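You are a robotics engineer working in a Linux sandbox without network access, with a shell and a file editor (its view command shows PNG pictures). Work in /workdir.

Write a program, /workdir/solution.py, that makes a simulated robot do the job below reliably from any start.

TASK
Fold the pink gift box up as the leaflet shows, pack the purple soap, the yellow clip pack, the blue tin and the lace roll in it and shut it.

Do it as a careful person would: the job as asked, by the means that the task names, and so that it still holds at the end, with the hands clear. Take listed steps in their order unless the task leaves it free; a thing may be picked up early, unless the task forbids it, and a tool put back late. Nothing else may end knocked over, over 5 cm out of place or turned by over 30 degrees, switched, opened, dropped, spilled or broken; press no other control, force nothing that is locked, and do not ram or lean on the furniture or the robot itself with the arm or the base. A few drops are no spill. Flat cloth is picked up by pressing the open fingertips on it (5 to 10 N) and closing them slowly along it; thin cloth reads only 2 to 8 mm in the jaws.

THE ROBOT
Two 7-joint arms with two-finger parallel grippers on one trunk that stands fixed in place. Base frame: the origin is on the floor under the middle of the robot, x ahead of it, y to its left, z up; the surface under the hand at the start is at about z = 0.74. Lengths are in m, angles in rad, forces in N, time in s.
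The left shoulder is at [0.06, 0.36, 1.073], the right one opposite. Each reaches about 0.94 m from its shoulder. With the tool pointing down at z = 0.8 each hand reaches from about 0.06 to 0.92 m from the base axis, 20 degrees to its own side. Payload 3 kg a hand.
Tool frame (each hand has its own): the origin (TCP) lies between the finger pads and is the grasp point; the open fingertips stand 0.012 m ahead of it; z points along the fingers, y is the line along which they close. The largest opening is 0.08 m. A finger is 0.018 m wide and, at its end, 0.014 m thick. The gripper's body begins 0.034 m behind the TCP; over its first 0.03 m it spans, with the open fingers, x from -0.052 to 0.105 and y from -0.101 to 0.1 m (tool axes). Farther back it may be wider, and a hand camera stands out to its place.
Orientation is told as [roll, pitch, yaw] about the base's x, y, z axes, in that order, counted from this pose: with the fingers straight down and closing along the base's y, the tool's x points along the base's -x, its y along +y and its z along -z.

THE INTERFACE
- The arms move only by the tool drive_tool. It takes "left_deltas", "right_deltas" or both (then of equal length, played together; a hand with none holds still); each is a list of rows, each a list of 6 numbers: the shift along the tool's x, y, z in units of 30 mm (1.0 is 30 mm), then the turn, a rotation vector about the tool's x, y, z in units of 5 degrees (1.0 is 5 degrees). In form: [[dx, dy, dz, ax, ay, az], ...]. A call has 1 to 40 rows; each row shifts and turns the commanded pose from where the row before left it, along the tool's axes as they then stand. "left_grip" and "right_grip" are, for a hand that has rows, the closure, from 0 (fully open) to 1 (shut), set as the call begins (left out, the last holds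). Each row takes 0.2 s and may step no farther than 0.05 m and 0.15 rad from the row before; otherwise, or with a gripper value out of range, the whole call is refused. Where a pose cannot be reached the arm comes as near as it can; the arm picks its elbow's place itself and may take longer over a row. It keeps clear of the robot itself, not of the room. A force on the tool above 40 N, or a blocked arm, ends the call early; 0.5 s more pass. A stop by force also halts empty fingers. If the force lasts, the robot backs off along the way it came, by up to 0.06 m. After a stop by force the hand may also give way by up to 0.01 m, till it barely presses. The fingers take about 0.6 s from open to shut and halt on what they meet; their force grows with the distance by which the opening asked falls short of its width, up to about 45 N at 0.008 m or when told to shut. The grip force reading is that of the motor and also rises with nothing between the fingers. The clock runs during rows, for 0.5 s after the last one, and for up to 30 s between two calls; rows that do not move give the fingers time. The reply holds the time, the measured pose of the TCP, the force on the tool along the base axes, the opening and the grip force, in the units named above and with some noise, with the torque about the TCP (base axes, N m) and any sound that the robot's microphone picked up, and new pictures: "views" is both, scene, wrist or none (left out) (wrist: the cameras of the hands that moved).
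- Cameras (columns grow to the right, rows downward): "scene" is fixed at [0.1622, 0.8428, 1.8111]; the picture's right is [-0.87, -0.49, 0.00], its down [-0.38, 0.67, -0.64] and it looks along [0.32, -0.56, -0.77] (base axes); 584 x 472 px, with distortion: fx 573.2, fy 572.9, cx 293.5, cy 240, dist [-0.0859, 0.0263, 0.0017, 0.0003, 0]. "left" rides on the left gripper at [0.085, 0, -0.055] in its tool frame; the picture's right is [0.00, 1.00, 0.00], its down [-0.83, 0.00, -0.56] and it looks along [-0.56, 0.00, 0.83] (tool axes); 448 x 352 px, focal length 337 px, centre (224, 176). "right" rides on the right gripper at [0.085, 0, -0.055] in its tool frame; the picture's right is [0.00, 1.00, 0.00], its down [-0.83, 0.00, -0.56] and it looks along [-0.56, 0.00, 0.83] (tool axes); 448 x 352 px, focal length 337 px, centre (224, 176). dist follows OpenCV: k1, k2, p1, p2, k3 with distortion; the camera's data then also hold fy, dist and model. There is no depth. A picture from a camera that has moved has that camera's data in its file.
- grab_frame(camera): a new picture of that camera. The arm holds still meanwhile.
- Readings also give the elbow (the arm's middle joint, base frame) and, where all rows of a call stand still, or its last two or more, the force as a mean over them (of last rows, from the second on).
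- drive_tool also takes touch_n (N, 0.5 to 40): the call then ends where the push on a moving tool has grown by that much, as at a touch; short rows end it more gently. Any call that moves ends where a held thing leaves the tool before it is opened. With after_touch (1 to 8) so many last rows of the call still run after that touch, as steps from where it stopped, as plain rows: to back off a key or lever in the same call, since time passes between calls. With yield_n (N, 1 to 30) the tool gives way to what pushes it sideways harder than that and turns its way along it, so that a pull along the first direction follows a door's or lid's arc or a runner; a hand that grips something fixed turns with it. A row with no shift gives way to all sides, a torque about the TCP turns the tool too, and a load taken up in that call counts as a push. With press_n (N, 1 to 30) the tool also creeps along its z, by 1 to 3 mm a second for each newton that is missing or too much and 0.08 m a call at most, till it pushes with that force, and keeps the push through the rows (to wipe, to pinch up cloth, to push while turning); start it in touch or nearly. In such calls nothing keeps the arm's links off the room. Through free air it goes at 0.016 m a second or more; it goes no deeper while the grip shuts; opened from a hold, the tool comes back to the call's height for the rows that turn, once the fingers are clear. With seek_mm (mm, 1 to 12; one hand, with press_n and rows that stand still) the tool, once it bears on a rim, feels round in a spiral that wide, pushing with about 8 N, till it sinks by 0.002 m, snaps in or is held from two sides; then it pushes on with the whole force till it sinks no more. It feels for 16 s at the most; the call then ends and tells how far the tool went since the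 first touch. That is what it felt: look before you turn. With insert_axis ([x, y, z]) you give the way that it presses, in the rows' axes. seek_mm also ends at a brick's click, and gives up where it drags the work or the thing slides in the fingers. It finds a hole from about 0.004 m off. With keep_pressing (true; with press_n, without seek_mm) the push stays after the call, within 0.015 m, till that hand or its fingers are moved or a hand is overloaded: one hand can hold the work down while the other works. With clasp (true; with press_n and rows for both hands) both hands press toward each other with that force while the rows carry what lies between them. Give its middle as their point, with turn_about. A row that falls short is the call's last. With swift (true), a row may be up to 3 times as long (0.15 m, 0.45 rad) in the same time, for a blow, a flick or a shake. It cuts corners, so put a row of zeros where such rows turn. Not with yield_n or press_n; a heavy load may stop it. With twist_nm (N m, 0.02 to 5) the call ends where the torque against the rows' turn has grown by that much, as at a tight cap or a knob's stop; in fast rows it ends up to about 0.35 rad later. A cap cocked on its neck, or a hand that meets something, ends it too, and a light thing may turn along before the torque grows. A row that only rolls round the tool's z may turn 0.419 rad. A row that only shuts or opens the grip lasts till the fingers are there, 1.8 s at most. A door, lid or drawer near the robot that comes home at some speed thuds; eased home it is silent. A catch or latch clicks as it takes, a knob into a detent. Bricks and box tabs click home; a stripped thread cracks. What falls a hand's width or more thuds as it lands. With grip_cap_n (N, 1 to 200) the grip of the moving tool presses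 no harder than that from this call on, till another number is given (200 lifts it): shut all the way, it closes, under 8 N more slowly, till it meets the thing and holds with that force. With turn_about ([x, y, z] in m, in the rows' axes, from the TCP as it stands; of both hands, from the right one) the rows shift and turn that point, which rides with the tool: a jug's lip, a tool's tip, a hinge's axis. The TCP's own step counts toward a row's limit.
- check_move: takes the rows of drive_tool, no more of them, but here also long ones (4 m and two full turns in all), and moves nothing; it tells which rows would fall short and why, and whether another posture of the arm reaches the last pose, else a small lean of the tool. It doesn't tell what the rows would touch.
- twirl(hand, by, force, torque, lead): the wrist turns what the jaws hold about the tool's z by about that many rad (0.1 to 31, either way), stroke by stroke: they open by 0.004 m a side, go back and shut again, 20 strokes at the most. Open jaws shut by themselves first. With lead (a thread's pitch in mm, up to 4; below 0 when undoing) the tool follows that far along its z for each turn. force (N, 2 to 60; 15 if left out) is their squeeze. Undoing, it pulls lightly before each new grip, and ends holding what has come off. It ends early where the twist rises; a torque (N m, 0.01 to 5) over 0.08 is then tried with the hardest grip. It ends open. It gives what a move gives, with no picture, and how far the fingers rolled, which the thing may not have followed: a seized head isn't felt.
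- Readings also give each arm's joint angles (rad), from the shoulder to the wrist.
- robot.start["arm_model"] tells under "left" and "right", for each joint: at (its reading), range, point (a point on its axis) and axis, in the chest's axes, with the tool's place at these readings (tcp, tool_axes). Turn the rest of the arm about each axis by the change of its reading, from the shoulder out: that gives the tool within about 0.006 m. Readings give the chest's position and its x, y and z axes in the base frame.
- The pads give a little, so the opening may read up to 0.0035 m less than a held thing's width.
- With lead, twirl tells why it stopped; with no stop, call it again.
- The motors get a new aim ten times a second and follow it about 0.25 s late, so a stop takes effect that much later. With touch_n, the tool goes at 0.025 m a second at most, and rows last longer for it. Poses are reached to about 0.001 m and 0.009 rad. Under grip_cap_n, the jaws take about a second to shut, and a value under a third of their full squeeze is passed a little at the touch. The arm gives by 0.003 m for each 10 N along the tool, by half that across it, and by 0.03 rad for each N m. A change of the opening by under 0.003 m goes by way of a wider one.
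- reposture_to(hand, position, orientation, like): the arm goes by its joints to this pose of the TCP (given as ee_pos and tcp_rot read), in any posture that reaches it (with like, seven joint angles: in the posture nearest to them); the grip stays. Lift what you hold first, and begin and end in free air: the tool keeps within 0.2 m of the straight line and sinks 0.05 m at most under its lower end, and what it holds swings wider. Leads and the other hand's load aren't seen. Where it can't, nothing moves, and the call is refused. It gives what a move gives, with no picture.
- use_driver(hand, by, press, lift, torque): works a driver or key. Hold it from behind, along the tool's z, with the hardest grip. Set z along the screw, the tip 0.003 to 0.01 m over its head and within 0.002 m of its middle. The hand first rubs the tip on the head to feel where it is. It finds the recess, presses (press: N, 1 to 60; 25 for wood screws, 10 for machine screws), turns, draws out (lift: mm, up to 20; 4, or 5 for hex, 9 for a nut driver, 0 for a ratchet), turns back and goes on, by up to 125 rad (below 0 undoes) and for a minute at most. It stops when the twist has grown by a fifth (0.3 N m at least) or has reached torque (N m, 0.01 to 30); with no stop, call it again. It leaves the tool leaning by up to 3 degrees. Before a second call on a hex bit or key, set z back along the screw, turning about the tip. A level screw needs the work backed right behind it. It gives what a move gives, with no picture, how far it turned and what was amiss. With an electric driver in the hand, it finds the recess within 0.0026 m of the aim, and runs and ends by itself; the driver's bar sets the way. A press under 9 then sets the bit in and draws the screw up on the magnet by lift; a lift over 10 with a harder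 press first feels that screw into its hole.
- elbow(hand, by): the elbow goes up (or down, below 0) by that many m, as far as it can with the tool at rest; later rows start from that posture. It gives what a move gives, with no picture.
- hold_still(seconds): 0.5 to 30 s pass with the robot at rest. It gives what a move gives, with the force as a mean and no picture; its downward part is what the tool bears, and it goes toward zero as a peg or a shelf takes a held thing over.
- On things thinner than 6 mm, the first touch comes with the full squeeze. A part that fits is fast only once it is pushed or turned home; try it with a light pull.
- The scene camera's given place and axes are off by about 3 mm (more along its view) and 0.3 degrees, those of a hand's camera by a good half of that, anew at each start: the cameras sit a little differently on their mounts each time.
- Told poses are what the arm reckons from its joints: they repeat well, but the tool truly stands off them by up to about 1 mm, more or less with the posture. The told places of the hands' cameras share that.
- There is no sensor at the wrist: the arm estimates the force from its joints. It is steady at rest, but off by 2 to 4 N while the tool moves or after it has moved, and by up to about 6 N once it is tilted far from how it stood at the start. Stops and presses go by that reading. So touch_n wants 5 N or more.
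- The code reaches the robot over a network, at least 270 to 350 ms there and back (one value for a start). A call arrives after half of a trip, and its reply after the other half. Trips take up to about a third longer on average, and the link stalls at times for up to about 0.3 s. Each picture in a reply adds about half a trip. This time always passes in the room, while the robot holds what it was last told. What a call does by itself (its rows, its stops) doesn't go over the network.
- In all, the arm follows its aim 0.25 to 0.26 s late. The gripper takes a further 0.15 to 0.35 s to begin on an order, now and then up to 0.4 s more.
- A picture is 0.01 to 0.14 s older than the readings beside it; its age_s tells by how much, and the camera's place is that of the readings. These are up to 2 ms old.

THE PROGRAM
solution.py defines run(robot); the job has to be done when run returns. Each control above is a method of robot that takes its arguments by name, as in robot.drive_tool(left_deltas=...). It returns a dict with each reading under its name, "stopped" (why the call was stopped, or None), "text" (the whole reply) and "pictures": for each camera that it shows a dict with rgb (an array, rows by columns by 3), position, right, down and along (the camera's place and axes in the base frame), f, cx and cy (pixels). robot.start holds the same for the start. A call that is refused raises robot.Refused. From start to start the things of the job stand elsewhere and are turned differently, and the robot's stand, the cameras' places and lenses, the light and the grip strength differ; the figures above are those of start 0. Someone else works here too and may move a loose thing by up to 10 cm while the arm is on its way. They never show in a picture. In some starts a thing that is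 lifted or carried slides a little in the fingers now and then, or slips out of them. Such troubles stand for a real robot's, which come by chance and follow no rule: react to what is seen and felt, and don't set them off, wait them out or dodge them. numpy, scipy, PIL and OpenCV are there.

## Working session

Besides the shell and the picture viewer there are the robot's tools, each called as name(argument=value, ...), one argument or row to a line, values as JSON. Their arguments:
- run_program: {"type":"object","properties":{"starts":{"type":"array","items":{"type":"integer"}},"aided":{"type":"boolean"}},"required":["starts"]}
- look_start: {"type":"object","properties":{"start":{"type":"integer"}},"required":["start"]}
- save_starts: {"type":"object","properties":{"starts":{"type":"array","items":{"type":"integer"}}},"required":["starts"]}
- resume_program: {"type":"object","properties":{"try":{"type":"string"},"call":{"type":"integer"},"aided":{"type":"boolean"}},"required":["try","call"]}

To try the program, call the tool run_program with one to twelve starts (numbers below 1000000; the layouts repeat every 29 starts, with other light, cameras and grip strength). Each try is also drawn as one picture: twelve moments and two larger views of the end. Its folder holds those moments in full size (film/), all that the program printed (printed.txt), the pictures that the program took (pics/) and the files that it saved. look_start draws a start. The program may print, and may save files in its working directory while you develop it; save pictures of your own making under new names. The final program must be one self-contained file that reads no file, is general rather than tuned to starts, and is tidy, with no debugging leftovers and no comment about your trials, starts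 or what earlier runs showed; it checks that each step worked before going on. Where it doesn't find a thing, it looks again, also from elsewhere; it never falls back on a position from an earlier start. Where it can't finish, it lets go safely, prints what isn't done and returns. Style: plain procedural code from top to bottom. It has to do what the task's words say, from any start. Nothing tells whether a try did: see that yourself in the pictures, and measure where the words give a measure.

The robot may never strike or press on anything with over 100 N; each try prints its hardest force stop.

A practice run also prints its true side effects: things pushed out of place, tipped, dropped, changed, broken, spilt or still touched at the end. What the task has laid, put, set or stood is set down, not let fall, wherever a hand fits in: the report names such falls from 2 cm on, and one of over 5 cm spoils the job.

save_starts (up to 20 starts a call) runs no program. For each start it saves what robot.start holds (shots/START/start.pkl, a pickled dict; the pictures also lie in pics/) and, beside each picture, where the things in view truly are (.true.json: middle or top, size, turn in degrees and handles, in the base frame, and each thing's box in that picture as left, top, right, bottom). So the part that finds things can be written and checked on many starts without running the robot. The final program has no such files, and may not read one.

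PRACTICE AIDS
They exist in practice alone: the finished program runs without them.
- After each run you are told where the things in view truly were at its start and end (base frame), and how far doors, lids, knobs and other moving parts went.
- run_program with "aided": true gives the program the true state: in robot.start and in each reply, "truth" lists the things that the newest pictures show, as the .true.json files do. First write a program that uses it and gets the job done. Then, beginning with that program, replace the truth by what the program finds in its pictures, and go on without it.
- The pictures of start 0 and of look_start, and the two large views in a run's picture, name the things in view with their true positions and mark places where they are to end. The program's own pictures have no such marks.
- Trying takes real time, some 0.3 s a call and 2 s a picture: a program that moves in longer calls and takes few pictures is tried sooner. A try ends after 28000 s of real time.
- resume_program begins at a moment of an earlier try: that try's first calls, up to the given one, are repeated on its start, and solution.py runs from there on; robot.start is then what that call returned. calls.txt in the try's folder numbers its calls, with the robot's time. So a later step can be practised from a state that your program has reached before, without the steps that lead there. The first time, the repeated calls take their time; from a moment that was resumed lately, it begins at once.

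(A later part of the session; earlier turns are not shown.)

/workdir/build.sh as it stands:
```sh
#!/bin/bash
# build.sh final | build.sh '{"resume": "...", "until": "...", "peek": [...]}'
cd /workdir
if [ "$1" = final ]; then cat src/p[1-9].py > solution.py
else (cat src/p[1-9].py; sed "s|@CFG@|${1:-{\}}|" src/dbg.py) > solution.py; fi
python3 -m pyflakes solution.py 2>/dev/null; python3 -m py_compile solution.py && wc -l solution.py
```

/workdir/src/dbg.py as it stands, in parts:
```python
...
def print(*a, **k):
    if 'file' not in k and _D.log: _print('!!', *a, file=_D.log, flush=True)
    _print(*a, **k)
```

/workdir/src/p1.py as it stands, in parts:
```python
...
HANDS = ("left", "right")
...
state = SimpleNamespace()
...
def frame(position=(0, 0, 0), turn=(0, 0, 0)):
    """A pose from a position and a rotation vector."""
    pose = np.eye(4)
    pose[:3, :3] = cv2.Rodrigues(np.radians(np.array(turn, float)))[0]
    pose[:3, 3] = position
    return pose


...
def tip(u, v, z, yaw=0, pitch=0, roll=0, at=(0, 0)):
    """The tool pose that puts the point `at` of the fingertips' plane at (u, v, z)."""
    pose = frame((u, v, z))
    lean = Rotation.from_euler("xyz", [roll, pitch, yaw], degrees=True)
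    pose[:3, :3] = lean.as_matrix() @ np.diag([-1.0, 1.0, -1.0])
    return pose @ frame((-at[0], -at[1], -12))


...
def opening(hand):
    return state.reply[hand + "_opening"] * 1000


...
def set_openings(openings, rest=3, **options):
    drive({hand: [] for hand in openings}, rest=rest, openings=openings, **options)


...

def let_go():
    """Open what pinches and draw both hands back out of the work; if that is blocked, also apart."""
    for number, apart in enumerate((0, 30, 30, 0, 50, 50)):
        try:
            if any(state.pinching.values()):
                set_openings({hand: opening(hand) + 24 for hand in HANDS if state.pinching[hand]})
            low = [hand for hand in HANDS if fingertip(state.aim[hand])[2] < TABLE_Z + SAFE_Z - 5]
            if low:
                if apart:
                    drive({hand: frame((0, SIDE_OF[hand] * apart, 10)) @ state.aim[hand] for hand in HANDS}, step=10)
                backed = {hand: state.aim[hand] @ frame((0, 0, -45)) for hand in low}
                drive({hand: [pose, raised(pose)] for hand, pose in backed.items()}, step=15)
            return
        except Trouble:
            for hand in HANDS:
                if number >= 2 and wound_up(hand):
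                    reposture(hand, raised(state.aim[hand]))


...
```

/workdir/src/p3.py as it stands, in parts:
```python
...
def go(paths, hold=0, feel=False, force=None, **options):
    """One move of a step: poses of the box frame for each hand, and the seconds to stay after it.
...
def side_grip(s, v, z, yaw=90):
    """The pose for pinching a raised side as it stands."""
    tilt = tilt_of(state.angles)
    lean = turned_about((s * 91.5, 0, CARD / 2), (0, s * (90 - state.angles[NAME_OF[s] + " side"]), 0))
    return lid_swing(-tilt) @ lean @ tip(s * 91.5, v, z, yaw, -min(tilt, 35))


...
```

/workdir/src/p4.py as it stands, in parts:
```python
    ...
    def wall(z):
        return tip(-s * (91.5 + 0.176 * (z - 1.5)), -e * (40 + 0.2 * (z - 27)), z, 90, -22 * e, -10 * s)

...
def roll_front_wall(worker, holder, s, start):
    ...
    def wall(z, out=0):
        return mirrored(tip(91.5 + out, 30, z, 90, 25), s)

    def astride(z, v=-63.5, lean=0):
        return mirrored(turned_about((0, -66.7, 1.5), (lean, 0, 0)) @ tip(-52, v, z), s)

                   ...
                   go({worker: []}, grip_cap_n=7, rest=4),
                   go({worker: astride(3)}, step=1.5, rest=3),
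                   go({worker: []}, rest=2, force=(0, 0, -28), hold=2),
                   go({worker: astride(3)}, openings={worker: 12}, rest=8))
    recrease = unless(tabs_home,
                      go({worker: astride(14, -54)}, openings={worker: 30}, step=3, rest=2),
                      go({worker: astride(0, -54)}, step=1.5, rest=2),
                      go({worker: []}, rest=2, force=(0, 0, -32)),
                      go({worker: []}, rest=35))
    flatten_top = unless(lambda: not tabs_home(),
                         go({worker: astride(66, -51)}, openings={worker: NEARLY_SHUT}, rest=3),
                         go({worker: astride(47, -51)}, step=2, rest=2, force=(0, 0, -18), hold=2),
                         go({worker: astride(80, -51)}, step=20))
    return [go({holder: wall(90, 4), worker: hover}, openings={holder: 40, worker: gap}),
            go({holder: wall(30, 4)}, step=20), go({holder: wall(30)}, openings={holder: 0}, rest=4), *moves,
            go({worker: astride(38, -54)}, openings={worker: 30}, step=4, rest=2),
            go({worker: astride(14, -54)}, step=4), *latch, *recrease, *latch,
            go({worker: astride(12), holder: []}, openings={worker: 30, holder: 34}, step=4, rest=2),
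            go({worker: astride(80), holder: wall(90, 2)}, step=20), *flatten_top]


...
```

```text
truly, at the start (base frame, m): pink gift box middle [0.516, 0.239, 0.741], turned -86.0 degrees; purple soap middle [0.473, -0.082, 0.757], turned 15.0 degrees; pink gift box inside top [0.518, 0.239, 0.743], turned -86.0 degrees; yellow clip pack middle [0.554, -0.061, 0.756], turned 15.0 degrees; blue tin middle [0.577, -0.149, 0.757], turned 15.0 degrees; lace roll middle [0.495, -0.17, 0.757], turned 15.0 degrees; board of goods middle [0.524, -0.113, 0.744], turned 15.0 degrees; pink gift box left side middle [0.508, 0.355, 0.741], turned to 0.0 degrees (shut 90.0, open 0.0); pink gift box front wall middle [0.425, 0.233, 0.741], turned to -0.0 degrees (shut 90.0, open 0.0); pink gift box back wall middle [0.607, 0.245, 0.741], turned to -0.0 degrees (shut 90.0, open 0.0); pink gift box left front ear middle [0.416, 0.348, 0.741], turned to -0.0 degrees (shut 90.0, open 0.0); pink gift box wall top middle [0.398, 0.231, 0.741], turned to -0.0 degrees (shut 90.0, open 0.0); pink gift box left back ear middle [0.599, 0.361, 0.741], turned to 0.0 degrees (shut 90.0, open 0.0); pink gift box inner wall middle [0.37, 0.229, 0.741], turned to -0.0 degrees (shut 90.0, open 0.0); pink gift box right side middle [0.525, 0.123, 0.741], turned to 0.0 degrees (shut 90.0, open 0.0); pink gift box right front ear middle [0.432, 0.117, 0.741], turned to -0.0 degrees (shut 90.0, open 0.0)
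truly, at the end (base frame, m): pink gift box middle [0.473, 0.118, 0.741], turned -73.0 degrees; pink gift box left lid wing middle [0.449, 0.202, 0.772], turned to 87.8 degrees (shut 90.0, open 0.0); pink gift box right lid wing middle [0.5, 0.034, 0.772], turned to 87.7 degrees (shut 90.0, open 0.0); pink gift box left side middle [0.446, 0.205, 0.766], turned to 89.5 degrees (shut 90.0, open 0.0); pink gift box right side middle [0.5, 0.03, 0.766], turned to 89.2 degrees (shut 90.0, open 0.0); pink gift box left back ear middle [0.514, 0.198, 0.766], turned to 90.0 degrees (shut 90.0, open 0.0); pink gift box right front ear middle [0.431, 0.039, 0.766], turned to 89.6 degrees (shut 90.0, open 0.0); board of goods middle [0.524, -0.113, 0.744], turned 15.0 degrees; pink gift box wall top middle [0.412, 0.099, 0.791], turned to 84.4 degrees (shut 90.0, open 0.0); pink gift box lid middle [0.477, 0.119, 0.79], turned to 90.0 degrees (shut 90.0, open 0.0); pink gift box lid flap middle [0.419, 0.101, 0.769], turned to 91.5 degrees (shut 90.0, open 0.0); pink gift box inner wall middle [0.416, 0.1, 0.767], turned to 94.7 degrees (shut 90.0, open 0.0); pink gift box back wall middle [0.536, 0.137, 0.766], turned to 90.5 degrees (shut 90.0, open 0.0); pink gift box front wall middle [0.409, 0.098, 0.766], turned to 89.4 degrees (shut 90.0, open 0.0)
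truly, parts that move: pink gift box left side turns from 90 (shut) to 0 (open) degrees: 0 at the start, 0 to 136.2 on the way, 89.5 at the end; pink gift box front wall turns from 90 (shut) to 0 (open) degrees: -0 at the start, -0 to 90.5 on the way, 89.4 at the end; pink gift box back wall turns from 90 (shut) to 0 (open) degrees: -0 at the start, -0.5 to 90.5 on the way, 90.5 at the end; pink gift box left front ear turns from 90 (shut) to 0 (open) degrees: -0 at the start, -3.5 to 151.4 on the way, 89.6 at the end; pink gift box wall top turns from 90 (shut) to 0 (open) degrees: -0 at the start, -0 to 98.3 on the way, 84.4 at the end; pink gift box left back ear turns from 90 (shut) to 0 (open) degrees: 0 at the start, -3.5 to 149.2 on the way, 90 at the end; pink gift box inner wall turns from 90 (shut) to 0 (open) degrees: -0 at the start, -0 to 100.3 on the way, 94.7 at the end; pink gift box right side turns from 90 (shut) to 0 (open) degrees: 0 at the start, 0 to 134.6 on the way, 89.2 at the end
rocking the box: the box is not where it was
The box is folded, packed and shut.
```

```bash
cd /workdir
for s in 3 5 7 8 9 12 14 15 20 22 25 27; do echo "== $s"; awk '/^back wall/,/^purple soap/' runs/097_start$s/log.txt | grep -E "look|!!|UNWIND|STOP|REFUSED|short" | grep -v CHECK | sed -E 's/ IW=[0-9/]+//; s/ WT=[0-9/]+//; s/^  look v[0-9]+ c[0-9]+ t=[0-9]+ at\[[^]]*\] mm=//' | cut -c1-90 | tr '\n' '|'; echo; done
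python3 - <<'E'
import re,glob,numpy as np
for d in sorted(glob.glob('/workdir/runs/097_*')):
    L=open(d+'/log.txt').read(); 
    def part(a,b):
        i=L.index(a); return L[i:L.index(b,i)]
    def mx(t): 
        F=[np.linalg.norm([float(x) for x in m.split()]) for m in re.findall(r'F\[([^\]]*)\]',t)]; return round(max(F))
    print(d[-7:],'bw',mx(part('back wall (','right wing (')),'up',mx(part('rest False','purple soap (')),end='; ')
E
```

```text
== 3
0.000 err[-0.5,-1.0,0.1] tilt=42/42 BW=42 LFE=80/90|172 UNWIND left [-100.   37.  123.  155.  -39.   54.  -36.] [ 26. -22.  -2. 158.  -1.  44.|0.000 err[-0.9,0.0,0.1] tilt=42/42 RW=0/0 LFE=80/90|199 UNWIND right [-78.  37. 111. 148. -43.  56. -25.] [ 40. -15.  -7. 151.  -3.  44. -55.]|0.000 err[-0.7,-0.8,0.1] tilt=42/42 RW=51/51 LFE=80/90|0.000 err[-0.4,-0.9,0.0] tilt=42/42 LFE=80/90 LW=53|0.000 err[-0.4,-1.0,-0.0] tilt=42/42 LF=91/92 LFE=80/90|0.000 err[0.3,-1.9,0.6] tilt=42/42 LFE=80/90|260 UNWIND left [ 129.   -6. -122.  131.   -6.   47.  -79.] [ 16.   3. -10. 131.   1.  46.|0.000 err[-0.9,-0.9,-0.4]|
== 5
159 UNWIND left [-112.  -17.  121.  122.   19.   50.  -92.] [  7.   9.   4. 123.  -1.  48.|0.000 err[-0.7,-0.3,-0.1] tilt=43/42 BW=43|0.000 err[-1.0,0.7,-0.2] tilt=43/42 RW=0/0|0.000 err[-0.5,-0.0,-0.1] tilt=43/42 RW=51/51|0.000 err[-0.8,0.2,-0.1] tilt=43/42 LW=54|236 UNWIND right [-73.   9. 114. 139. -12.  45. -41.] [ 42.  -3.  -1. 139.   0.  45. -49.]|0.000 err[0.1,-0.0,-0.3] tilt=42/42 LF=91|0.000 err[-0.1,-0.3,0.3] tilt=42/42|258 UNWIND left [ 134.  -10. -127.  127.  -10.   48.  -76.] [ 10.   6.  -3. 127.   0.  47.|0.000 err[-0.0,-0.2,0.3]|
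== 7
0.000 err[0.3,0.3,0.4] tilt=41/41 BW=41|181 UNWIND left [-96.  36.  96. 136. -44.  57. -61.] [ -5.  -3.   3. 138.   0.  45. -93.] |0.000 err[0.2,1.0,0.1] tilt=41/41 RW=1/0|0.000 err[-0.6,0.6,0.1] tilt=41/41 RW=52/52|0.000 err[0.0,-0.2,0.1] tilt=40/41 LW=53|0.000 err[-0.1,-0.4,0.1] tilt=40/41 LF=91|259 UNWIND left [-107.   26.  103.  140.  -33.   51.  -70.] [ -7.  -6.   3. 142.   1.  44.|0.000 err[0.2,0.3,0.3]|0.000 err[-0.2,-0.2,-0.0]|
== 8
0.000 err[-0.7,0.4,0.1] tilt=42/42 BW=42|0.000 err[-1.2,0.4,0.1] tilt=41/42 RW=-0/0|0.000 err[-1.9,1.2,0.1] tilt=41/41 RW=50/51|0.001 err[-1.8,1.3,0.0] tilt=41/41 LW=53|0.000 err[-1.3,0.8,-0.0] tilt=41/41 LF=92|0.000 err[-0.9,-0.1,-0.3] tilt=41/41|292 UNWIND left [ 131.   -2. -128.  133.   -2.   46.  -86.] [ 147.   -1. -145.  133.   -1.|0.000 err[-1.8,0.6,-0.3]|296 UNWIND left [ 163.   -1. -161.  133.   -0.   46.  -87.] [ 162.   -1. -160.  133.   -1.|305 UNWIND left [ 93. -48. -90. 126. -54.  67. -58.] [  6.   3. -11. 130.   1.  47. -95.] |0.000 err[-2.0,-0.1,-0.0]|
== 9
0.000 err[-0.3,0.2,0.5] tilt=0/0 BW=0|0.000 err[-0.9,-0.2,-0.3] tilt=42/42 BW=42|0.000 err[-0.5,-0.3,-0.4] tilt=42/42 RW=50/50|0.000 err[-0.2,0.2,-0.4] tilt=42/42 LW=52|0.000 err[-0.6,0.0,0.4] tilt=42/42 LF=-1|0.000 err[0.0,-0.4,0.3] tilt=42/42 LF=92|0.000 err[-0.3,-0.4,-0.3] tilt=42/41|268 UNWIND left [ 134.  -12. -132.  123.  -12.   49.  -81.] [ -2.   8.   3. 123.  -1.  48.|0.000 err[-0.7,-0.7,-0.1]|0.000 err[-0.1,-0.1,-0.1]|
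== 12
200 UNWIND left [-74.   6.  77. 133.  -8.  47. -81.] [ -8.   1.  10. 133.  -0.  46. -87.] |0.000 err[-0.3,-0.3,-0.3] tilt=39/39 BW=39|0.000 err[-0.3,0.4,-0.3] tilt=39/39 RW=1/0|235 UNWIND right [-43.  18.  90. 133. -25.  49. -27.] [ 37.   0.   9. 134.  -0.  45. -45.]|0.000 err[0.5,0.2,-0.3] tilt=38/39 RW=52/51|0.000 err[-0.2,-0.1,-0.3] tilt=38/39 LW=52|0.000 err[0.0,0.1,-0.5] tilt=38/39 LF=91|0.000 err[0.3,-0.4,0.1] tilt=38/39|298 UNWIND left [ 128.   -4. -122.  132.   -4.   46.  -80.] [ 19.   2. -12. 132.   1.  46.|0.001 err[-0.8,0.0,0.1]|0.000 err[-0.6,0.3,-0.1]|
== 14
0.000 err[0.5,0.3,0.3] tilt=36/36 BW=36|189 UNWIND left [-130.   39.  114.  151.  -44.   57.  -72.] [ -12.  -17.   -3.  154.   -1.|0.000 err[-0.4,0.4,-0.2] tilt=37/36 RW=0/0|0.000 err[-0.2,0.8,-0.3] tilt=37/36 RW=51/52|0.000 err[-0.7,1.2,-0.4] tilt=37/36 LW=52|0.000 err[-0.7,0.4,-0.5] tilt=37/36 LF=92|0.001 err[-0.8,-0.2,0.1] tilt=37/36|275 UNWIND left [ 131.  -10. -131.  126.  -10.   48.  -85.] [ -1.   6.  -0. 126.   0.  48.|0.000 err[-0.5,0.5,0.1]|0.000 err[-0.4,-0.1,-0.3]|
== 15
0.000 err[0.5,0.8,-0.3] tilt=43/43 BW=43|!! right wing: the box is not where it was|0.000 err[0.3,0.8,-0.3] tilt=43/43 RW=0|205 UNWIND left [-116.   39.  104.  143.  -46.   58.  -70.] [  -8.  -10.   -5.  146.   -1.|0.000 err[0.1,0.6,0.3] tilt=43/43 RW=0/0|0.000 err[-0.3,0.9,0.3] tilt=42/42 RW=52/52|0.000 err[-0.7,1.1,0.3] tilt=42/42 LW=54|0.000 err[0.4,1.3,0.3] tilt=42/42 LF=92|283 UNWIND left [-127.   31.  111.  146.  -37.   53.  -78.] [ -10.  -12.   -5.  149.   -2.|0.000 err[0.6,0.5,0.3]|0.000 err[0.3,0.8,-0.3]|
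== 20
0.000 err[-0.1,-0.8,0.4] tilt=42/42 BW=42|199 UNWIND left [-114.   59.  116.  158.  -55.   70.  -45.] [  6. -28.  -2. 163.  -1.  45.|0.000 err[-0.7,-0.2,-0.0] tilt=42/42 RW=1/0|0.000 err[-0.2,-0.1,-0.1] tilt=42/42 RW=51/50|0.000 err[-0.5,-0.2,-0.2] tilt=42/42 LW=54|267 UNWIND right [-30.  -3.  76. 135.   5.  46. -46.] [ 22.  -1.  25. 135.   1.  45. -43.]|0.000 err[-0.5,0.1,-0.4] tilt=42/42 LF=91|0.000 err[-0.1,-0.7,-0.1] tilt=42/42|289 UNWIND left [ 131.   -6. -124.  130.   -6.   47.  -78.] [  8.   3.  -1. 131.  -0.  46.|0.000 err[-0.4,-1.1,-0.3]|0.000 err[0.3,-0.1,-0.2]|
== 22
209 UNWIND left [-110.   -5.   92.  134.    7.   46. -113.] [ -62.    0.   44.  134.   -0.|0.000 err[-0.1,-0.3,-0.4] tilt=42/42 BW=42|222 UNWIND left [-91.  26.  97. 137. -33.  52. -61.] [  3.  -3.   2. 138.  -0.  45. -85.] |0.000 err[-0.3,-0.3,0.2] tilt=42/42 RW=1/1|0.000 err[0.4,0.1,0.2] tilt=42/42 RW=51/50|0.000 err[0.7,-0.4,0.2] tilt=41/42 LW=52|0.000 err[-0.1,-0.4,0.2] tilt=41/41 LF=91|301 UNWIND left [-92.  43.  99. 138. -50.  62. -51.] [  4.  -6.  -1. 142.  -0.  44. -87.] |0.000 err[0.0,-0.8,0.5]|
== 25
0.000 err[-0.6,-0.6,-0.3] tilt=42/42 BW=42|!! right wing: the box is not where it was|0.000 err[-0.6,-0.4,-0.4] tilt=42/42 RW=1|195 UNWIND left [-113.   49.  112.  152.  -52.   64.  -52.] [  6. -20.  -6. 156.  -3.  44.|0.000 err[-0.8,-0.2,-0.1] tilt=42/42 RW=0/0|0.000 err[-0.5,0.1,-0.2] tilt=42/42 RW=52/51|0.000 err[-0.6,-0.4,-0.2] tilt=42/42 LW=54|0.000 err[-0.8,-0.6,-0.2] tilt=42/42 LF=92|0.000 err[-0.8,0.1,0.3] tilt=42/42|280 UNWIND left [ 135.  -12. -133.  124.  -11.   48.  -81.] [  0.   8.   1. 123.  -0.  48.|0.002 err[-0.5,-0.9,-0.6]|0.000 err[-0.1,-0.6,0.2]|
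== 27
0.000 err[-0.2,-1.1,0.4] tilt=38/39 BW=38|0.000 err[-1.4,-0.1,0.2] tilt=38/39 RW=1/0|0.000 err[-0.9,-0.4,0.3] tilt=38/39 RW=51/50|0.000 err[-1.0,-0.0,0.2] tilt=38/39 LW=54/53|0.000 err[-0.5,0.2,0.1] tilt=38/39 LF=91/92|!! rocking the box: the box is not where it was|0.000 err[-0.4,0.0,0.2] tilt=38/39|0.002 err[-1.1,-0.3,0.4] tilt=38/39|266 UNWIND left [ 131.   -6. -126.  130.   -6.   47.  -81.] [  9.   4.  -5. 130.   0.  46.|0.003 err[-1.4,-0.8,0.4]|0.000 err[-1.1,-0.3,0.0]|
start12 bw 12 up 5; start14 bw 16 up 6; start15 bw 6 up 3; start20 bw 4 up 10; start22 bw 5 up 6; start25 bw 5 up 4; start27 bw 11 up 9; _start3 bw 7 up 4; _start5 bw 6 up 3; _start7 bw 9 up 3; _start8 bw 5 up 5; _start9 bw 5 up 5; 
```

```bash
cd /workdir && awk '/^front wall/,/^back wall/' runs/097_start22/log.txt | grep -v CHECK | cut -c1-150 | sed -n '14,64p'; awk '/^flap/,/^rest/' runs/097_start9/log.txt | grep -vE "^[0-9]"
```

```text
124 t=360 l[  11.6 -176.6   41.3] F[ -2 -10   9] o53 r[94.4 36.1 32.6] F[ 2 11  3] o3/37
125 t=363 l[ -52.3 -218.5    3.4] F[0 0 0] o54
126 t=366 l[ -52.7 -199.5   24.6] F[-1 -2 -1] o54
127 t=371 l[-52.2 -87.6  88.7] F[0 0 3] o54
128 t=377 l[-52.2 -87.6  88.5] F[0 0 3] o54 r[91.8 30.1 30.3] F[-1  1  4] o3/36
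129 t=381 l[ -52.1 -185.9   55.4] F[0 0 0] o54
130 t=385 l[ -52.1 -103.6   74.7] F[ 1 -1  4] o54
131 t=388 l[-51.9 -84.1  58.5] F[-1  1 11] o54
132 t=390 l[-52.  -81.1  56.2] F[-4 -5 29] o53
133 t=394 l[-51.7 -80.4  54.7] F[-3 -2 25] o54 r[91.6 30.  30.1] F[0 2 0] o3/37
134 t=397 l[-51.6 -56.7  42.5] F[ 1  0 11] o54
135 t=399 l[-52.  -52.6  39.2] F[ 2 -1  5] o31/5
136 t=402 l[-51.8 -54.1  16.1] F[ 0 -5  9] o24/15
137 t=404 l[-51.8 -58.2  14.1] F[2 1 2] o21 STOP stopped in row 5 (left hand): the held thing left the tool; the commanded pose is now the measured on
138 t=406 l[-52.3 -60.8  12.4] F[ 2  3 -1] o17/4
139 t=408 l[-52.5 -64.4  12.1] F[1 1 0] o9/37
140 t=410 l[-52.5 -64.2  12. ] F[1 1 0] o9/9
141 t=413 l[-51.5 -63.8   8.7] F[-2 -4 21] o9/9
142 t=414 l[-51.5 -63.8   8.6] F[-1 -4 20] o9/9
143 t=416 l[-51.4 -63.7   8.5] F[-2 -1 25] o9/9
144 t=417 l[-51.4 -63.7   8.4] F[ 0 -1 27] o9/9
145 t=420 l[-51.4 -63.7   8.3] F[ 0  0 27] o9/9 r[91.6 29.5 30.4] F[1 1 3] o3/37
146 t=424 l[-51.3 -63.6   9. ] F[ 1 -1  4] o21/5
147 t=427 l[-51.9 -54.5  11.7] F[1 0 0] o30
148 t=430 l[-51.4 -53.9   8.5] F[-2 -4 25] o31/6
149 t=431 l[-51.3 -53.9   8.1] F[-3 -4 25] o31/5
150 t=433 l[-51.4 -54.    7.4] F[-3 -1 29] o31/6
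151 t=434 l[-51.4 -54.1   7.1] F[ 1  1 30] o31/6
152 t=442 l[-51.3 -54.1   6.4] F[ 1  1 28] o31/6
153 t=443 l[-51.6 -56.4   7.2] F[-1 -2  5] o19/5 STOP stopped in row 3 (left hand): the force on the tool passed its limit at 40 N (the readings are f
!! front wall: stopped in row 3 (left hand): the force on the tool passed its limit at 40 N (the readings are from after the stop); the commanded pose
154 t=445 r[91.6 29.5 30.7] F[0 0 2] o27
155 t=446 l[-52.  -54.4  21.6] F[ 1 -1  0] o18 r[91.6 35.8 44.1] F[-1 -1  3] o27 STOP stopped in row 3 (left hand): the held thing left the tool; the 
156 t=449 l[-52.8 -55.4 189.6] F[-1 -1  0] o18/3 r[ 92.7  49.8 190.2] F[-1  0  0] o27
157 t=455 l[-170.1   50.1  219.2] F[1 0 0] o80 r[169.7  57.7 219.9] F[0 0 2] o80 heard: thud
  look v19 c157 t=455 at[509,120,-84] mm=0.000 err[-0.3,0.2,0.2] FW=51 WT=45 IW=101/67 LFE=90/86
  carry [460. 280. -50.]
161 t=466 l[102.5  -0.2  89.1] F[1 0 0] o40 r[342.  -95.7 260.3] F[1 0 1] o80
162 t=468 l[94.8  0.5 28.3] F[ 2 -1  1] o40
163 t=470 l[94.2  0.5 27.9] F[2 0 1] o3/36
164 t=477 l[-86.1  22.1  28.2] F[ 0  0 -1] o3/37
165 t=479 l[94.6  0.8 28.1] F[0 0 0] o30
166 t=480 l[100.4   0.6  79.4] F[ 1  0 -1] o30
167 t=486 l[-130.8  200.8  219.7] F[1 0 0] o80 r[130.4 -18.6 220.2] F[0 0 2] o80
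  look v21 c167 t=486 at[460,280,-50] mm=0.001 err[-0.5,0.5,0.1] FW=51/52 WT=44/45 IW=100/67
171 t=496 l[-95.5  29.9  90.2] F[0 1 0] o40 r[  52.1 -113.6  101.9] F[ 0  0 -1] o40 q5=-110
172 t=498 l[-96.   30.2  29.6] F[ 1 -1  1] o40
173 t=500 l[-91.5  29.9  29.8] F[-1  0  1] o3/37
174 t=502 r[  51.4 -113.8   45.5] F[2 0 0] o40 q5=-123
175 t=509 r[ 51.8 -48.5  36.4] F[ 0 -1  1] o40
176 t=511 r[ 51.5 -53.7  37.8] F[ 0 -1  2] o30
flap (call 215, real 610)
  carry [ 408.  240. -130.]
  look v29 c226 t=630 at[407,240,-130] mm=0.000 err[-0.6,0.0,0.4] tilt=42/42 IW=99/94 LF=-1
  look v31 c247 t=690 at[408,241,-130] mm=0.000 err[0.0,-0.4,0.3] tilt=42/42 IW=99/94 LF=92
rest False (call 247)
```

```bash
cd /workdir && python3 - <<'E'
def sub(f,old,new):
    p=open(f).read(); assert p.count(old)==1,(f,old,p.count(old)); open(f,'w').write(p.replace(old,new))
sub('src/p3.py','''    """The pose for pinching a raised side as it stands."""''','''    """The pose for pinching a raised side as it stands, at a height of 28, or one on the way there."""''')
sub('src/p3.py','''tip(s * 91.5, v, z, yaw, -min(tilt, 35))''','''tip(s * 91.5, v, 28, yaw, -min(tilt, 35)) @ frame((0, 0, 28 - z))''')
sub('src/p4.py','''                      go({worker: []}, rest=35))
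''','''                      go({worker: []}, rest=35),
                      go({worker: astride(14, -54)}, step=4, rest=1))
''')
sub('src/p4.py','''            go({worker: astride(12), holder: []}, openings={worker: 30, holder: 34}, step=4, rest=2),
            go({worker: astride(80), holder: wall(90, 2)}, step=20), *flatten_top]
''','''            go({worker: astride(12)}, openings={worker: 30}, step=4, rest=2), go({worker: astride(80)}, step=20),
            go({holder: []}, openings={holder: 34}, rest=3), go({holder: wall(90, 2)}, step=20), *flatten_top]
''')
sub('src/p1.py','''def let_go():
    """Open what pinches and draw both hands back out of the work; if that is blocked, also apart."""
    for number, apart in enumerate((0, 30, 30, 0, 50, 50)):
        try:
            if any(state.pinching.values()):
                set_openings({hand: opening(hand) + 24 for hand in HANDS if state.pinching[hand]})
''','''def gripping(hand):
    """Whether the jaws pinch something, or have springy card wedged between them."""
    return state.pinching[hand] or (opening(hand) > 10 and state.reply[hand + "_grasp_force"] > 2.5)


def let_go():
    """Open what grips and draw both hands back out of the work; if that is blocked, also apart."""
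    for number, apart in enumerate((0, 30, 30, 0, 50, 50)):
        try:
            if any(map(gripping, HANDS)):
                set_openings({hand: opening(hand) + 24 for hand in HANDS if gripping(hand)})
''')
E
grep -c thud runs/09[1-7]*/log.txt | grep -v ":0"; sed -n '150,160p' runs/094_start138/calls.txt | cut -c1-200; grep -E "^front wall \(" runs/097_start22/log.txt; grep -hE " o(1[0-9]|[2-8][0-9])/[0-9]" runs/097_start{3,5,8}/log.txt | sed -E 's/.* (o(1[0-9]|[2-8][0-9])\/[0-9]+).*/\1/' | sort | uniq -c | sort -rn | head -20 | tr '\n' ' '
```

```text
runs/097_start22/log.txt:1
150 439.7 s drive_tool
151 440.9 s drive_tool
152 443.0 s drive_tool
153 444.7 s drive_tool
154 446.1 s drive_tool
155 447.5 s drive_tool
156 455.4 s drive_tool
157 456.6 s drive_tool
158 458.5 s drive_tool
159 462.1 s drive_tool
160 468.1 s drive_tool
front wall (call 108, real 322)
      8 o47/14       8 o46/13       8 o39/14       6 o44/15       4 o39/12       3 o47/12       3 o46/12       2 o44/13       2 o44/12       2 o31/4       1 o47/13       1 o46/14       1 o44/16       1 o44/14       1 o31/5       1 o22/18       1 o22/15       1 o20/25       1 o20/19       1 o17/26 
```

```bash
cd /workdir && ./build.sh '{"save":0,"resume":"/workdir/runs/097_start22/ck_108.pkl","until":"purple soap"}'
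```

```text
1979 solution.py
```

resume_program(
  try="097_start22",
  call=108,
  aided=true,
)

```text
start 22: the program ran to its end; ended at 1011 s after 259 calls; force stops 0; side effects: none; picture: runs/098_start22/film.png
truly, at the start (base frame, m): pink gift box middle [0.644, 0.156, 0.741], turned -30.0 degrees; purple soap middle [0.64, -0.241, 0.757], turned 173.0 degrees; pink gift box inside top [0.644, 0.157, 0.743], turned -30.0 degrees; yellow clip pack middle [0.557, -0.231, 0.756], turned 173.0 degrees; blue tin middle [0.568, -0.141, 0.757], turned 173.0 degrees; lace roll middle [0.651, -0.151, 0.757], turned 173.0 degrees; pink gift box left side middle [0.543, 0.213, 0.741], turned to 0.0 degrees (shut 90.0, open 0.0); pink gift box left front ear middle [0.497, 0.132, 0.741], turned to -0.0 degrees (shut 90.0, open 0.0); board of goods middle [0.603, -0.193, 0.744], turned 173.0 degrees; pink gift box front wall middle [0.599, 0.076, 0.741], turned to -0.0 degrees (shut 90.0, open 0.0); pink gift box wall top middle [0.585, 0.052, 0.741], turned to -0.0 degrees (shut 90.0, open 0.0); pink gift box left back ear middle [0.587, 0.292, 0.741], turned to 0.0 degrees (shut 90.0, open 0.0); pink gift box inner wall middle [0.571, 0.028, 0.741], turned to -0.0 degrees (shut 90.0, open 0.0); pink gift box back wall middle [0.689, 0.235, 0.741], turned to -0.0 degrees (shut 90.0, open 0.0); pink gift box right side middle [0.745, 0.098, 0.741], turned to 0.0 degrees (shut 90.0, open 0.0); pink gift box right front ear middle [0.699, 0.018, 0.741], turned to -0.0 degrees (shut 90.0, open 0.0)
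truly, at the end (base frame, m): pink gift box middle [0.459, 0.22, 0.741], turned -130.0 degrees; pink gift box inside top [0.46, 0.219, 0.743], turned -130.0 degrees; pink gift box right lid wing middle [0.506, 0.053, 0.826], turned to 50.6 degrees (shut 90.0, open 0.0); pink gift box lid flap middle [0.6, 0.103, 0.869], turned to 91.7 degrees (shut 90.0, open 0.0); pink gift box lid middle [0.575, 0.124, 0.814], turned to -0.0 degrees (shut 90.0, open 0.0); pink gift box left side middle [0.517, 0.29, 0.766], turned to 90.1 degrees (shut 90.0, open 0.0); pink gift box left front ear middle [0.45, 0.308, 0.766], turned to 89.6 degrees (shut 90.0, open 0.0); pink gift box left lid wing middle [0.632, 0.204, 0.827], turned to 52.3 degrees (shut 90.0, open 0.0); pink gift box wall top middle [0.41, 0.26, 0.791], turned to 84.2 degrees (shut 90.0, open 0.0); pink gift box left back ear middle [0.549, 0.228, 0.766], turned to 88.9 degrees (shut 90.0, open 0.0); pink gift box inner wall middle [0.413, 0.258, 0.767], turned to 95.0 degrees (shut 90.0, open 0.0); pink gift box front wall middle [0.407, 0.263, 0.766], turned to 89.4 degrees (shut 90.0, open 0.0); pink gift box right back ear middle [0.467, 0.129, 0.766], turned to 87.7 degrees (shut 90.0, open 0.0); pink gift box back wall middle [0.524, 0.165, 0.758], turned to 40.8 degrees (shut 90.0, open 0.0); pink gift box right side middle [0.4, 0.149, 0.766], turned to 88.9 degrees (shut 90.0, open 0.0); board of goods middle [0.603, -0.193, 0.744], turned 173.0 degrees
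truly, parts that move: pink gift box left side turns from 90 (shut) to 0 (open) degrees: 0 at the start, 0 to 134 on the way, 90.1 at the end; pink gift box left front ear turns from 90 (shut) to 0 (open) degrees: -0 at the start, -0 to 151.7 on the way, 89.6 at the end; pink gift box front wall turns from 90 (shut) to 0 (open) degrees: -0 at the start, -0.2 to 91 on the way, 89.4 at the end; pink gift box wall top turns from 90 (shut) to 0 (open) degrees: -0 at the start, -2.5 to 98.3 on the way, 84.2 at the end; pink gift box left back ear turns from 90 (shut) to 0 (open) degrees: 0 at the start, 0 to 152.3 on the way, 88.9 at the end; pink gift box inner wall turns from 90 (shut) to 0 (open) degrees: -0 at the start, -2.9 to 108 on the way, 95 at the end; pink gift box back wall turns from 90 (shut) to 0 (open) degrees: -0 at the start, -0.6 to 89.8 on the way, 40.8 at the end; pink gift box right side turns from 90 (shut) to 0 (open) degrees: 0 at the start, 0 to 135.2 on the way, 88.9 at the end
```

```bash
cd /workdir && grep -vE "^[0-9]+ (t=|CHECK|UNWIND)" runs/098_start22/log.txt | cut -c1-150; awk '/^front wall/,/look/' runs/098_start22/log.txt | grep -v CHECK | cut -c1-130 | sed -n '2,60p'
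```

```text
front wall (call 108, real 284)
  look v19 c168 t=479 at[526,102,-91] mm=0.000 err[-0.0,-0.2,-0.5] FW=-1 WT=25 IW=0
  look v21 c218 t=613 at[526,102,-92] mm=0.000 err[0.2,-0.0,-0.6] FW=2 WT=50 IW=50
  carry [484.  60. -50.]
  look v23 c228 t=642 at[483,59,-50] mm=0.000 err[0.0,-0.2,0.0] FW=3/5 WT=-1/5 IW=11
  look v25 c262 t=738 at[483,58,-50] mm=0.000 err[-0.3,-0.8,0.0] FW=90/89 WT=46/84 IW=99/95
back wall (call 262, real 768)
  look v27 c274 t=783 at[483,57,-50] mm=0.000 err[0.5,-0.0,0.0] tilt=42/42 BW=42
right wing (call 274, real 811)
  carry [ 460.  220. -130.]
  look v29 c287 t=816 at[461,220,-130] mm=0.000 err[0.3,0.3,0.3] tilt=42/42 RW=-1/0
  look v31 c309 t=867 at[460,220,-130] mm=0.000 err[0.8,0.1,0.3] tilt=41/42 RW=51/51
left wing (call 309, real 886)
  look v33 c332 t=920 at[459,220,-130] mm=0.000 err[-0.3,0.4,0.3] tilt=41/41 LW=53
flap (call 332, real 933)
  look v35 c353 t=979 at[459,220,-130] mm=0.000 err[0.1,0.7,0.3] tilt=41/41 LF=91
rest False (call 353)
  look v37 c366 t=1010 at[459,219,-130] mm=0.000 err[0.3,-0.7,0.3]
112 t=331 l[  15.  -225.8   90.3] F[ 1 -1  0] o54 r[96.1 29.2 89.6] F[-1 -1  2] o40
113 t=332 r[95.4 29.9 30.3] F[-1 -1  1] o40
114 t=334 r[91.4 30.1 30.3] F[-1 -1  2] o3/37
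115 t=336 l[  14.9 -187.8    9.4] F[0 0 1] o54
116 t=338 l[  14.8 -188.     3.6] F[ 1 -1  1] o54
117 t=340 l[  14.9 -213.8    8.8] F[1 1 1] o54
118 t=343 l[  14.5 -205.6    1.7] F[-1 -6  1] o53
119 t=345 l[  13.8 -203.8    2.1] F[-1 -8 -1] o53
120 t=347 l[  13.5 -202.5    1.3] F[ -1 -10   0] o53
121 t=348 l[  14.5 -197.9    2.8] F[ 1 -1  0] o54
122 t=350 l[  14.1 -193.9    2.6] F[ 0 -2  1] o54
123 t=355 l[  14.1 -172.1   39.2] F[ 2 -1  0] o54
124 t=360 l[  14.2 -172.1   39.2] F[2 0 0] o54 r[91.7 29.9 30. ] F[-1 -1  3] o3/37
125 t=363 l[ -52.1 -219.4    3.5] F[0 0 0] o54
126 t=366 l[ -52.7 -199.3   23.8] F[ 0  0 -1] o54
127 t=371 l[-52.1 -88.1  87.3] F[0 1 0] o54
128 t=377 l[-52.1 -88.2  87.3] F[0 1 0] o54 r[91.7 29.8 30. ] F[-1 -1  3] o3/37
129 t=381 l[ -52.4 -186.    55.1] F[0 0 0] o54
130 t=385 l[ -52.3 -104.4   73.5] F[1 1 0] o54
131 t=388 l[-51.9 -86.6  53.7] F[0 1 2] o54
132 t=390 l[-52.4 -83.3  44.3] F[0 0 0] o54
133 t=394 l[-52.4 -83.4  44.3] F[0 0 0] o54 r[91.7 29.9 29.9] F[-2  0  1] o3/37
134 t=397 l[-52.2 -58.8  36.8] F[0 0 0] o54
135 t=399 l[-52.4 -53.9  36.6] F[ 0 -1  0] o30
136 t=401 l[-52.5 -53.4  13. ] F[0 0 0] o30
137 t=403 l[-52.  -60.   13.4] F[0 0 0] o18
138 t=405 l[-52.4 -63.2  13.2] F[2 1 1] o3/38
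139 t=406 l[-52.3 -63.1  13.3] F[2 1 0] o3/9
140 t=410 l[-50.3 -62.7   4.1] F[4 1 4] o3/8
141 t=411 l[-50.4 -62.7   4.1] F[4 1 4] o3/8
142 t=413 l[-50.5 -62.3   3.2] F[-2 -6 23] o3/8
143 t=414 l[-50.4 -62.2   3.1] F[-2 -3 24] o3/8
144 t=416 l[-50.4 -62.2   3.1] F[ 0 -2 26] o3/8
145 t=419 l[-50.3 -62.2   3.1] F[ 0 -1 26] o3/8 r[91.4 29.5 30. ] F[-3  0  1] o3/37
146 t=423 l[-49.6 -62.    3.8] F[1 1 0] o12
147 t=426 l[-52.5 -53.3  13.4] F[1 0 1] o30
148 t=429 l[-50.5 -52.5   3.3] F[ 3  1 10] o30
149 t=430 l[-50.5 -52.5   3.3] F[ 3  1 10] o30
150 t=432 l[-50.5 -52.4   3.1] F[-2 -5 29] o30
151 t=434 l[-50.4 -52.4   3.1] F[ 0 -1 29] o30
152 t=442 l[-50.4 -52.3   3.1] F[ 0 -1 29] o30
153 t=444 l[-52.2 -53.4  12.8] F[0 1 0] o30
154 t=446 l[-52.3 -59.7  13.6] F[ 1 -1  0] o18
155 t=448 l[-52.  -63.   13.3] F[2 0 0] o3/37
156 t=450 l[-51.9 -62.9  13.3] F[1 0 0] o3/8
157 t=453 l[-50.6 -62.7   4. ] F[5 1 3] o3/8
158 t=454 l[-50.6 -62.6   4. ] F[5 1 4] o3/8
159 t=456 l[-50.6 -62.5   3.2] F[-1 -5 22] o3/9
160 t=458 l[-50.5 -62.5   3.1] F[-2 -1 26] o3/9
161 t=459 l[-50.5 -62.5   3.1] F[-1  0 26] o3/9
162 t=462 l[-50.4 -62.5   3.1] F[-1  0 26] o3/9 r[90.7 29.6 30. ] F[-4 -1  2] o3/37
163 t=466 l[-49.5 -62.5   3.8] F[1 0 1] o12
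164 t=468 l[-52.  -63.9  11.1] F[2 0 1] o30
165 t=470 l[-52.4 -63.8  78.9] F[1 0 0] o30
166 t=472 r[91.6 29.9 30. ] F[-2  1  2] o34
167 t=473 r[93.6 29.5 89.5] F[-1  0  0] o34
168 t=479 l[-170.1   90.5  220.1] F[ 0 -2  0] o80 r[169.7  99.2 219.7] F[0 1 0] o80
  look v19 c168 t=479 at[526,102,-91] mm=0.000 err[-0.0,-0.2,-0.5] FW=-1 WT=25 IW=0
```

```bash
cd /workdir && ls && wc -l src/*.py && cat build.sh
```

```text
__pycache__
build.sh
last.sh
lib0.py
old
pics
runs
shots
solution.py
src
start0
tmp
  124 src/dbg.py
   23 src/gather.py
  306 src/p1.py
  479 src/p2.py
  363 src/p3.py
  307 src/p4.py
  372 src/p5.py
   28 src/p9.py
 2002 total
#!/bin/bash
# build.sh final | build.sh '{"resume": "...", "until": "...", "peek": [...]}'
cd /workdir
if [ "$1" = final ]; then cat src/p[1-9].py > solution.py
else (cat src/p[1-9].py; sed "s|@CFG@|${1:-{\}}|" src/dbg.py) > solution.py; fi
python3 -m pyflakes solution.py 2>/dev/null; python3 -m py_compile solution.py && wc -l solution.py
```

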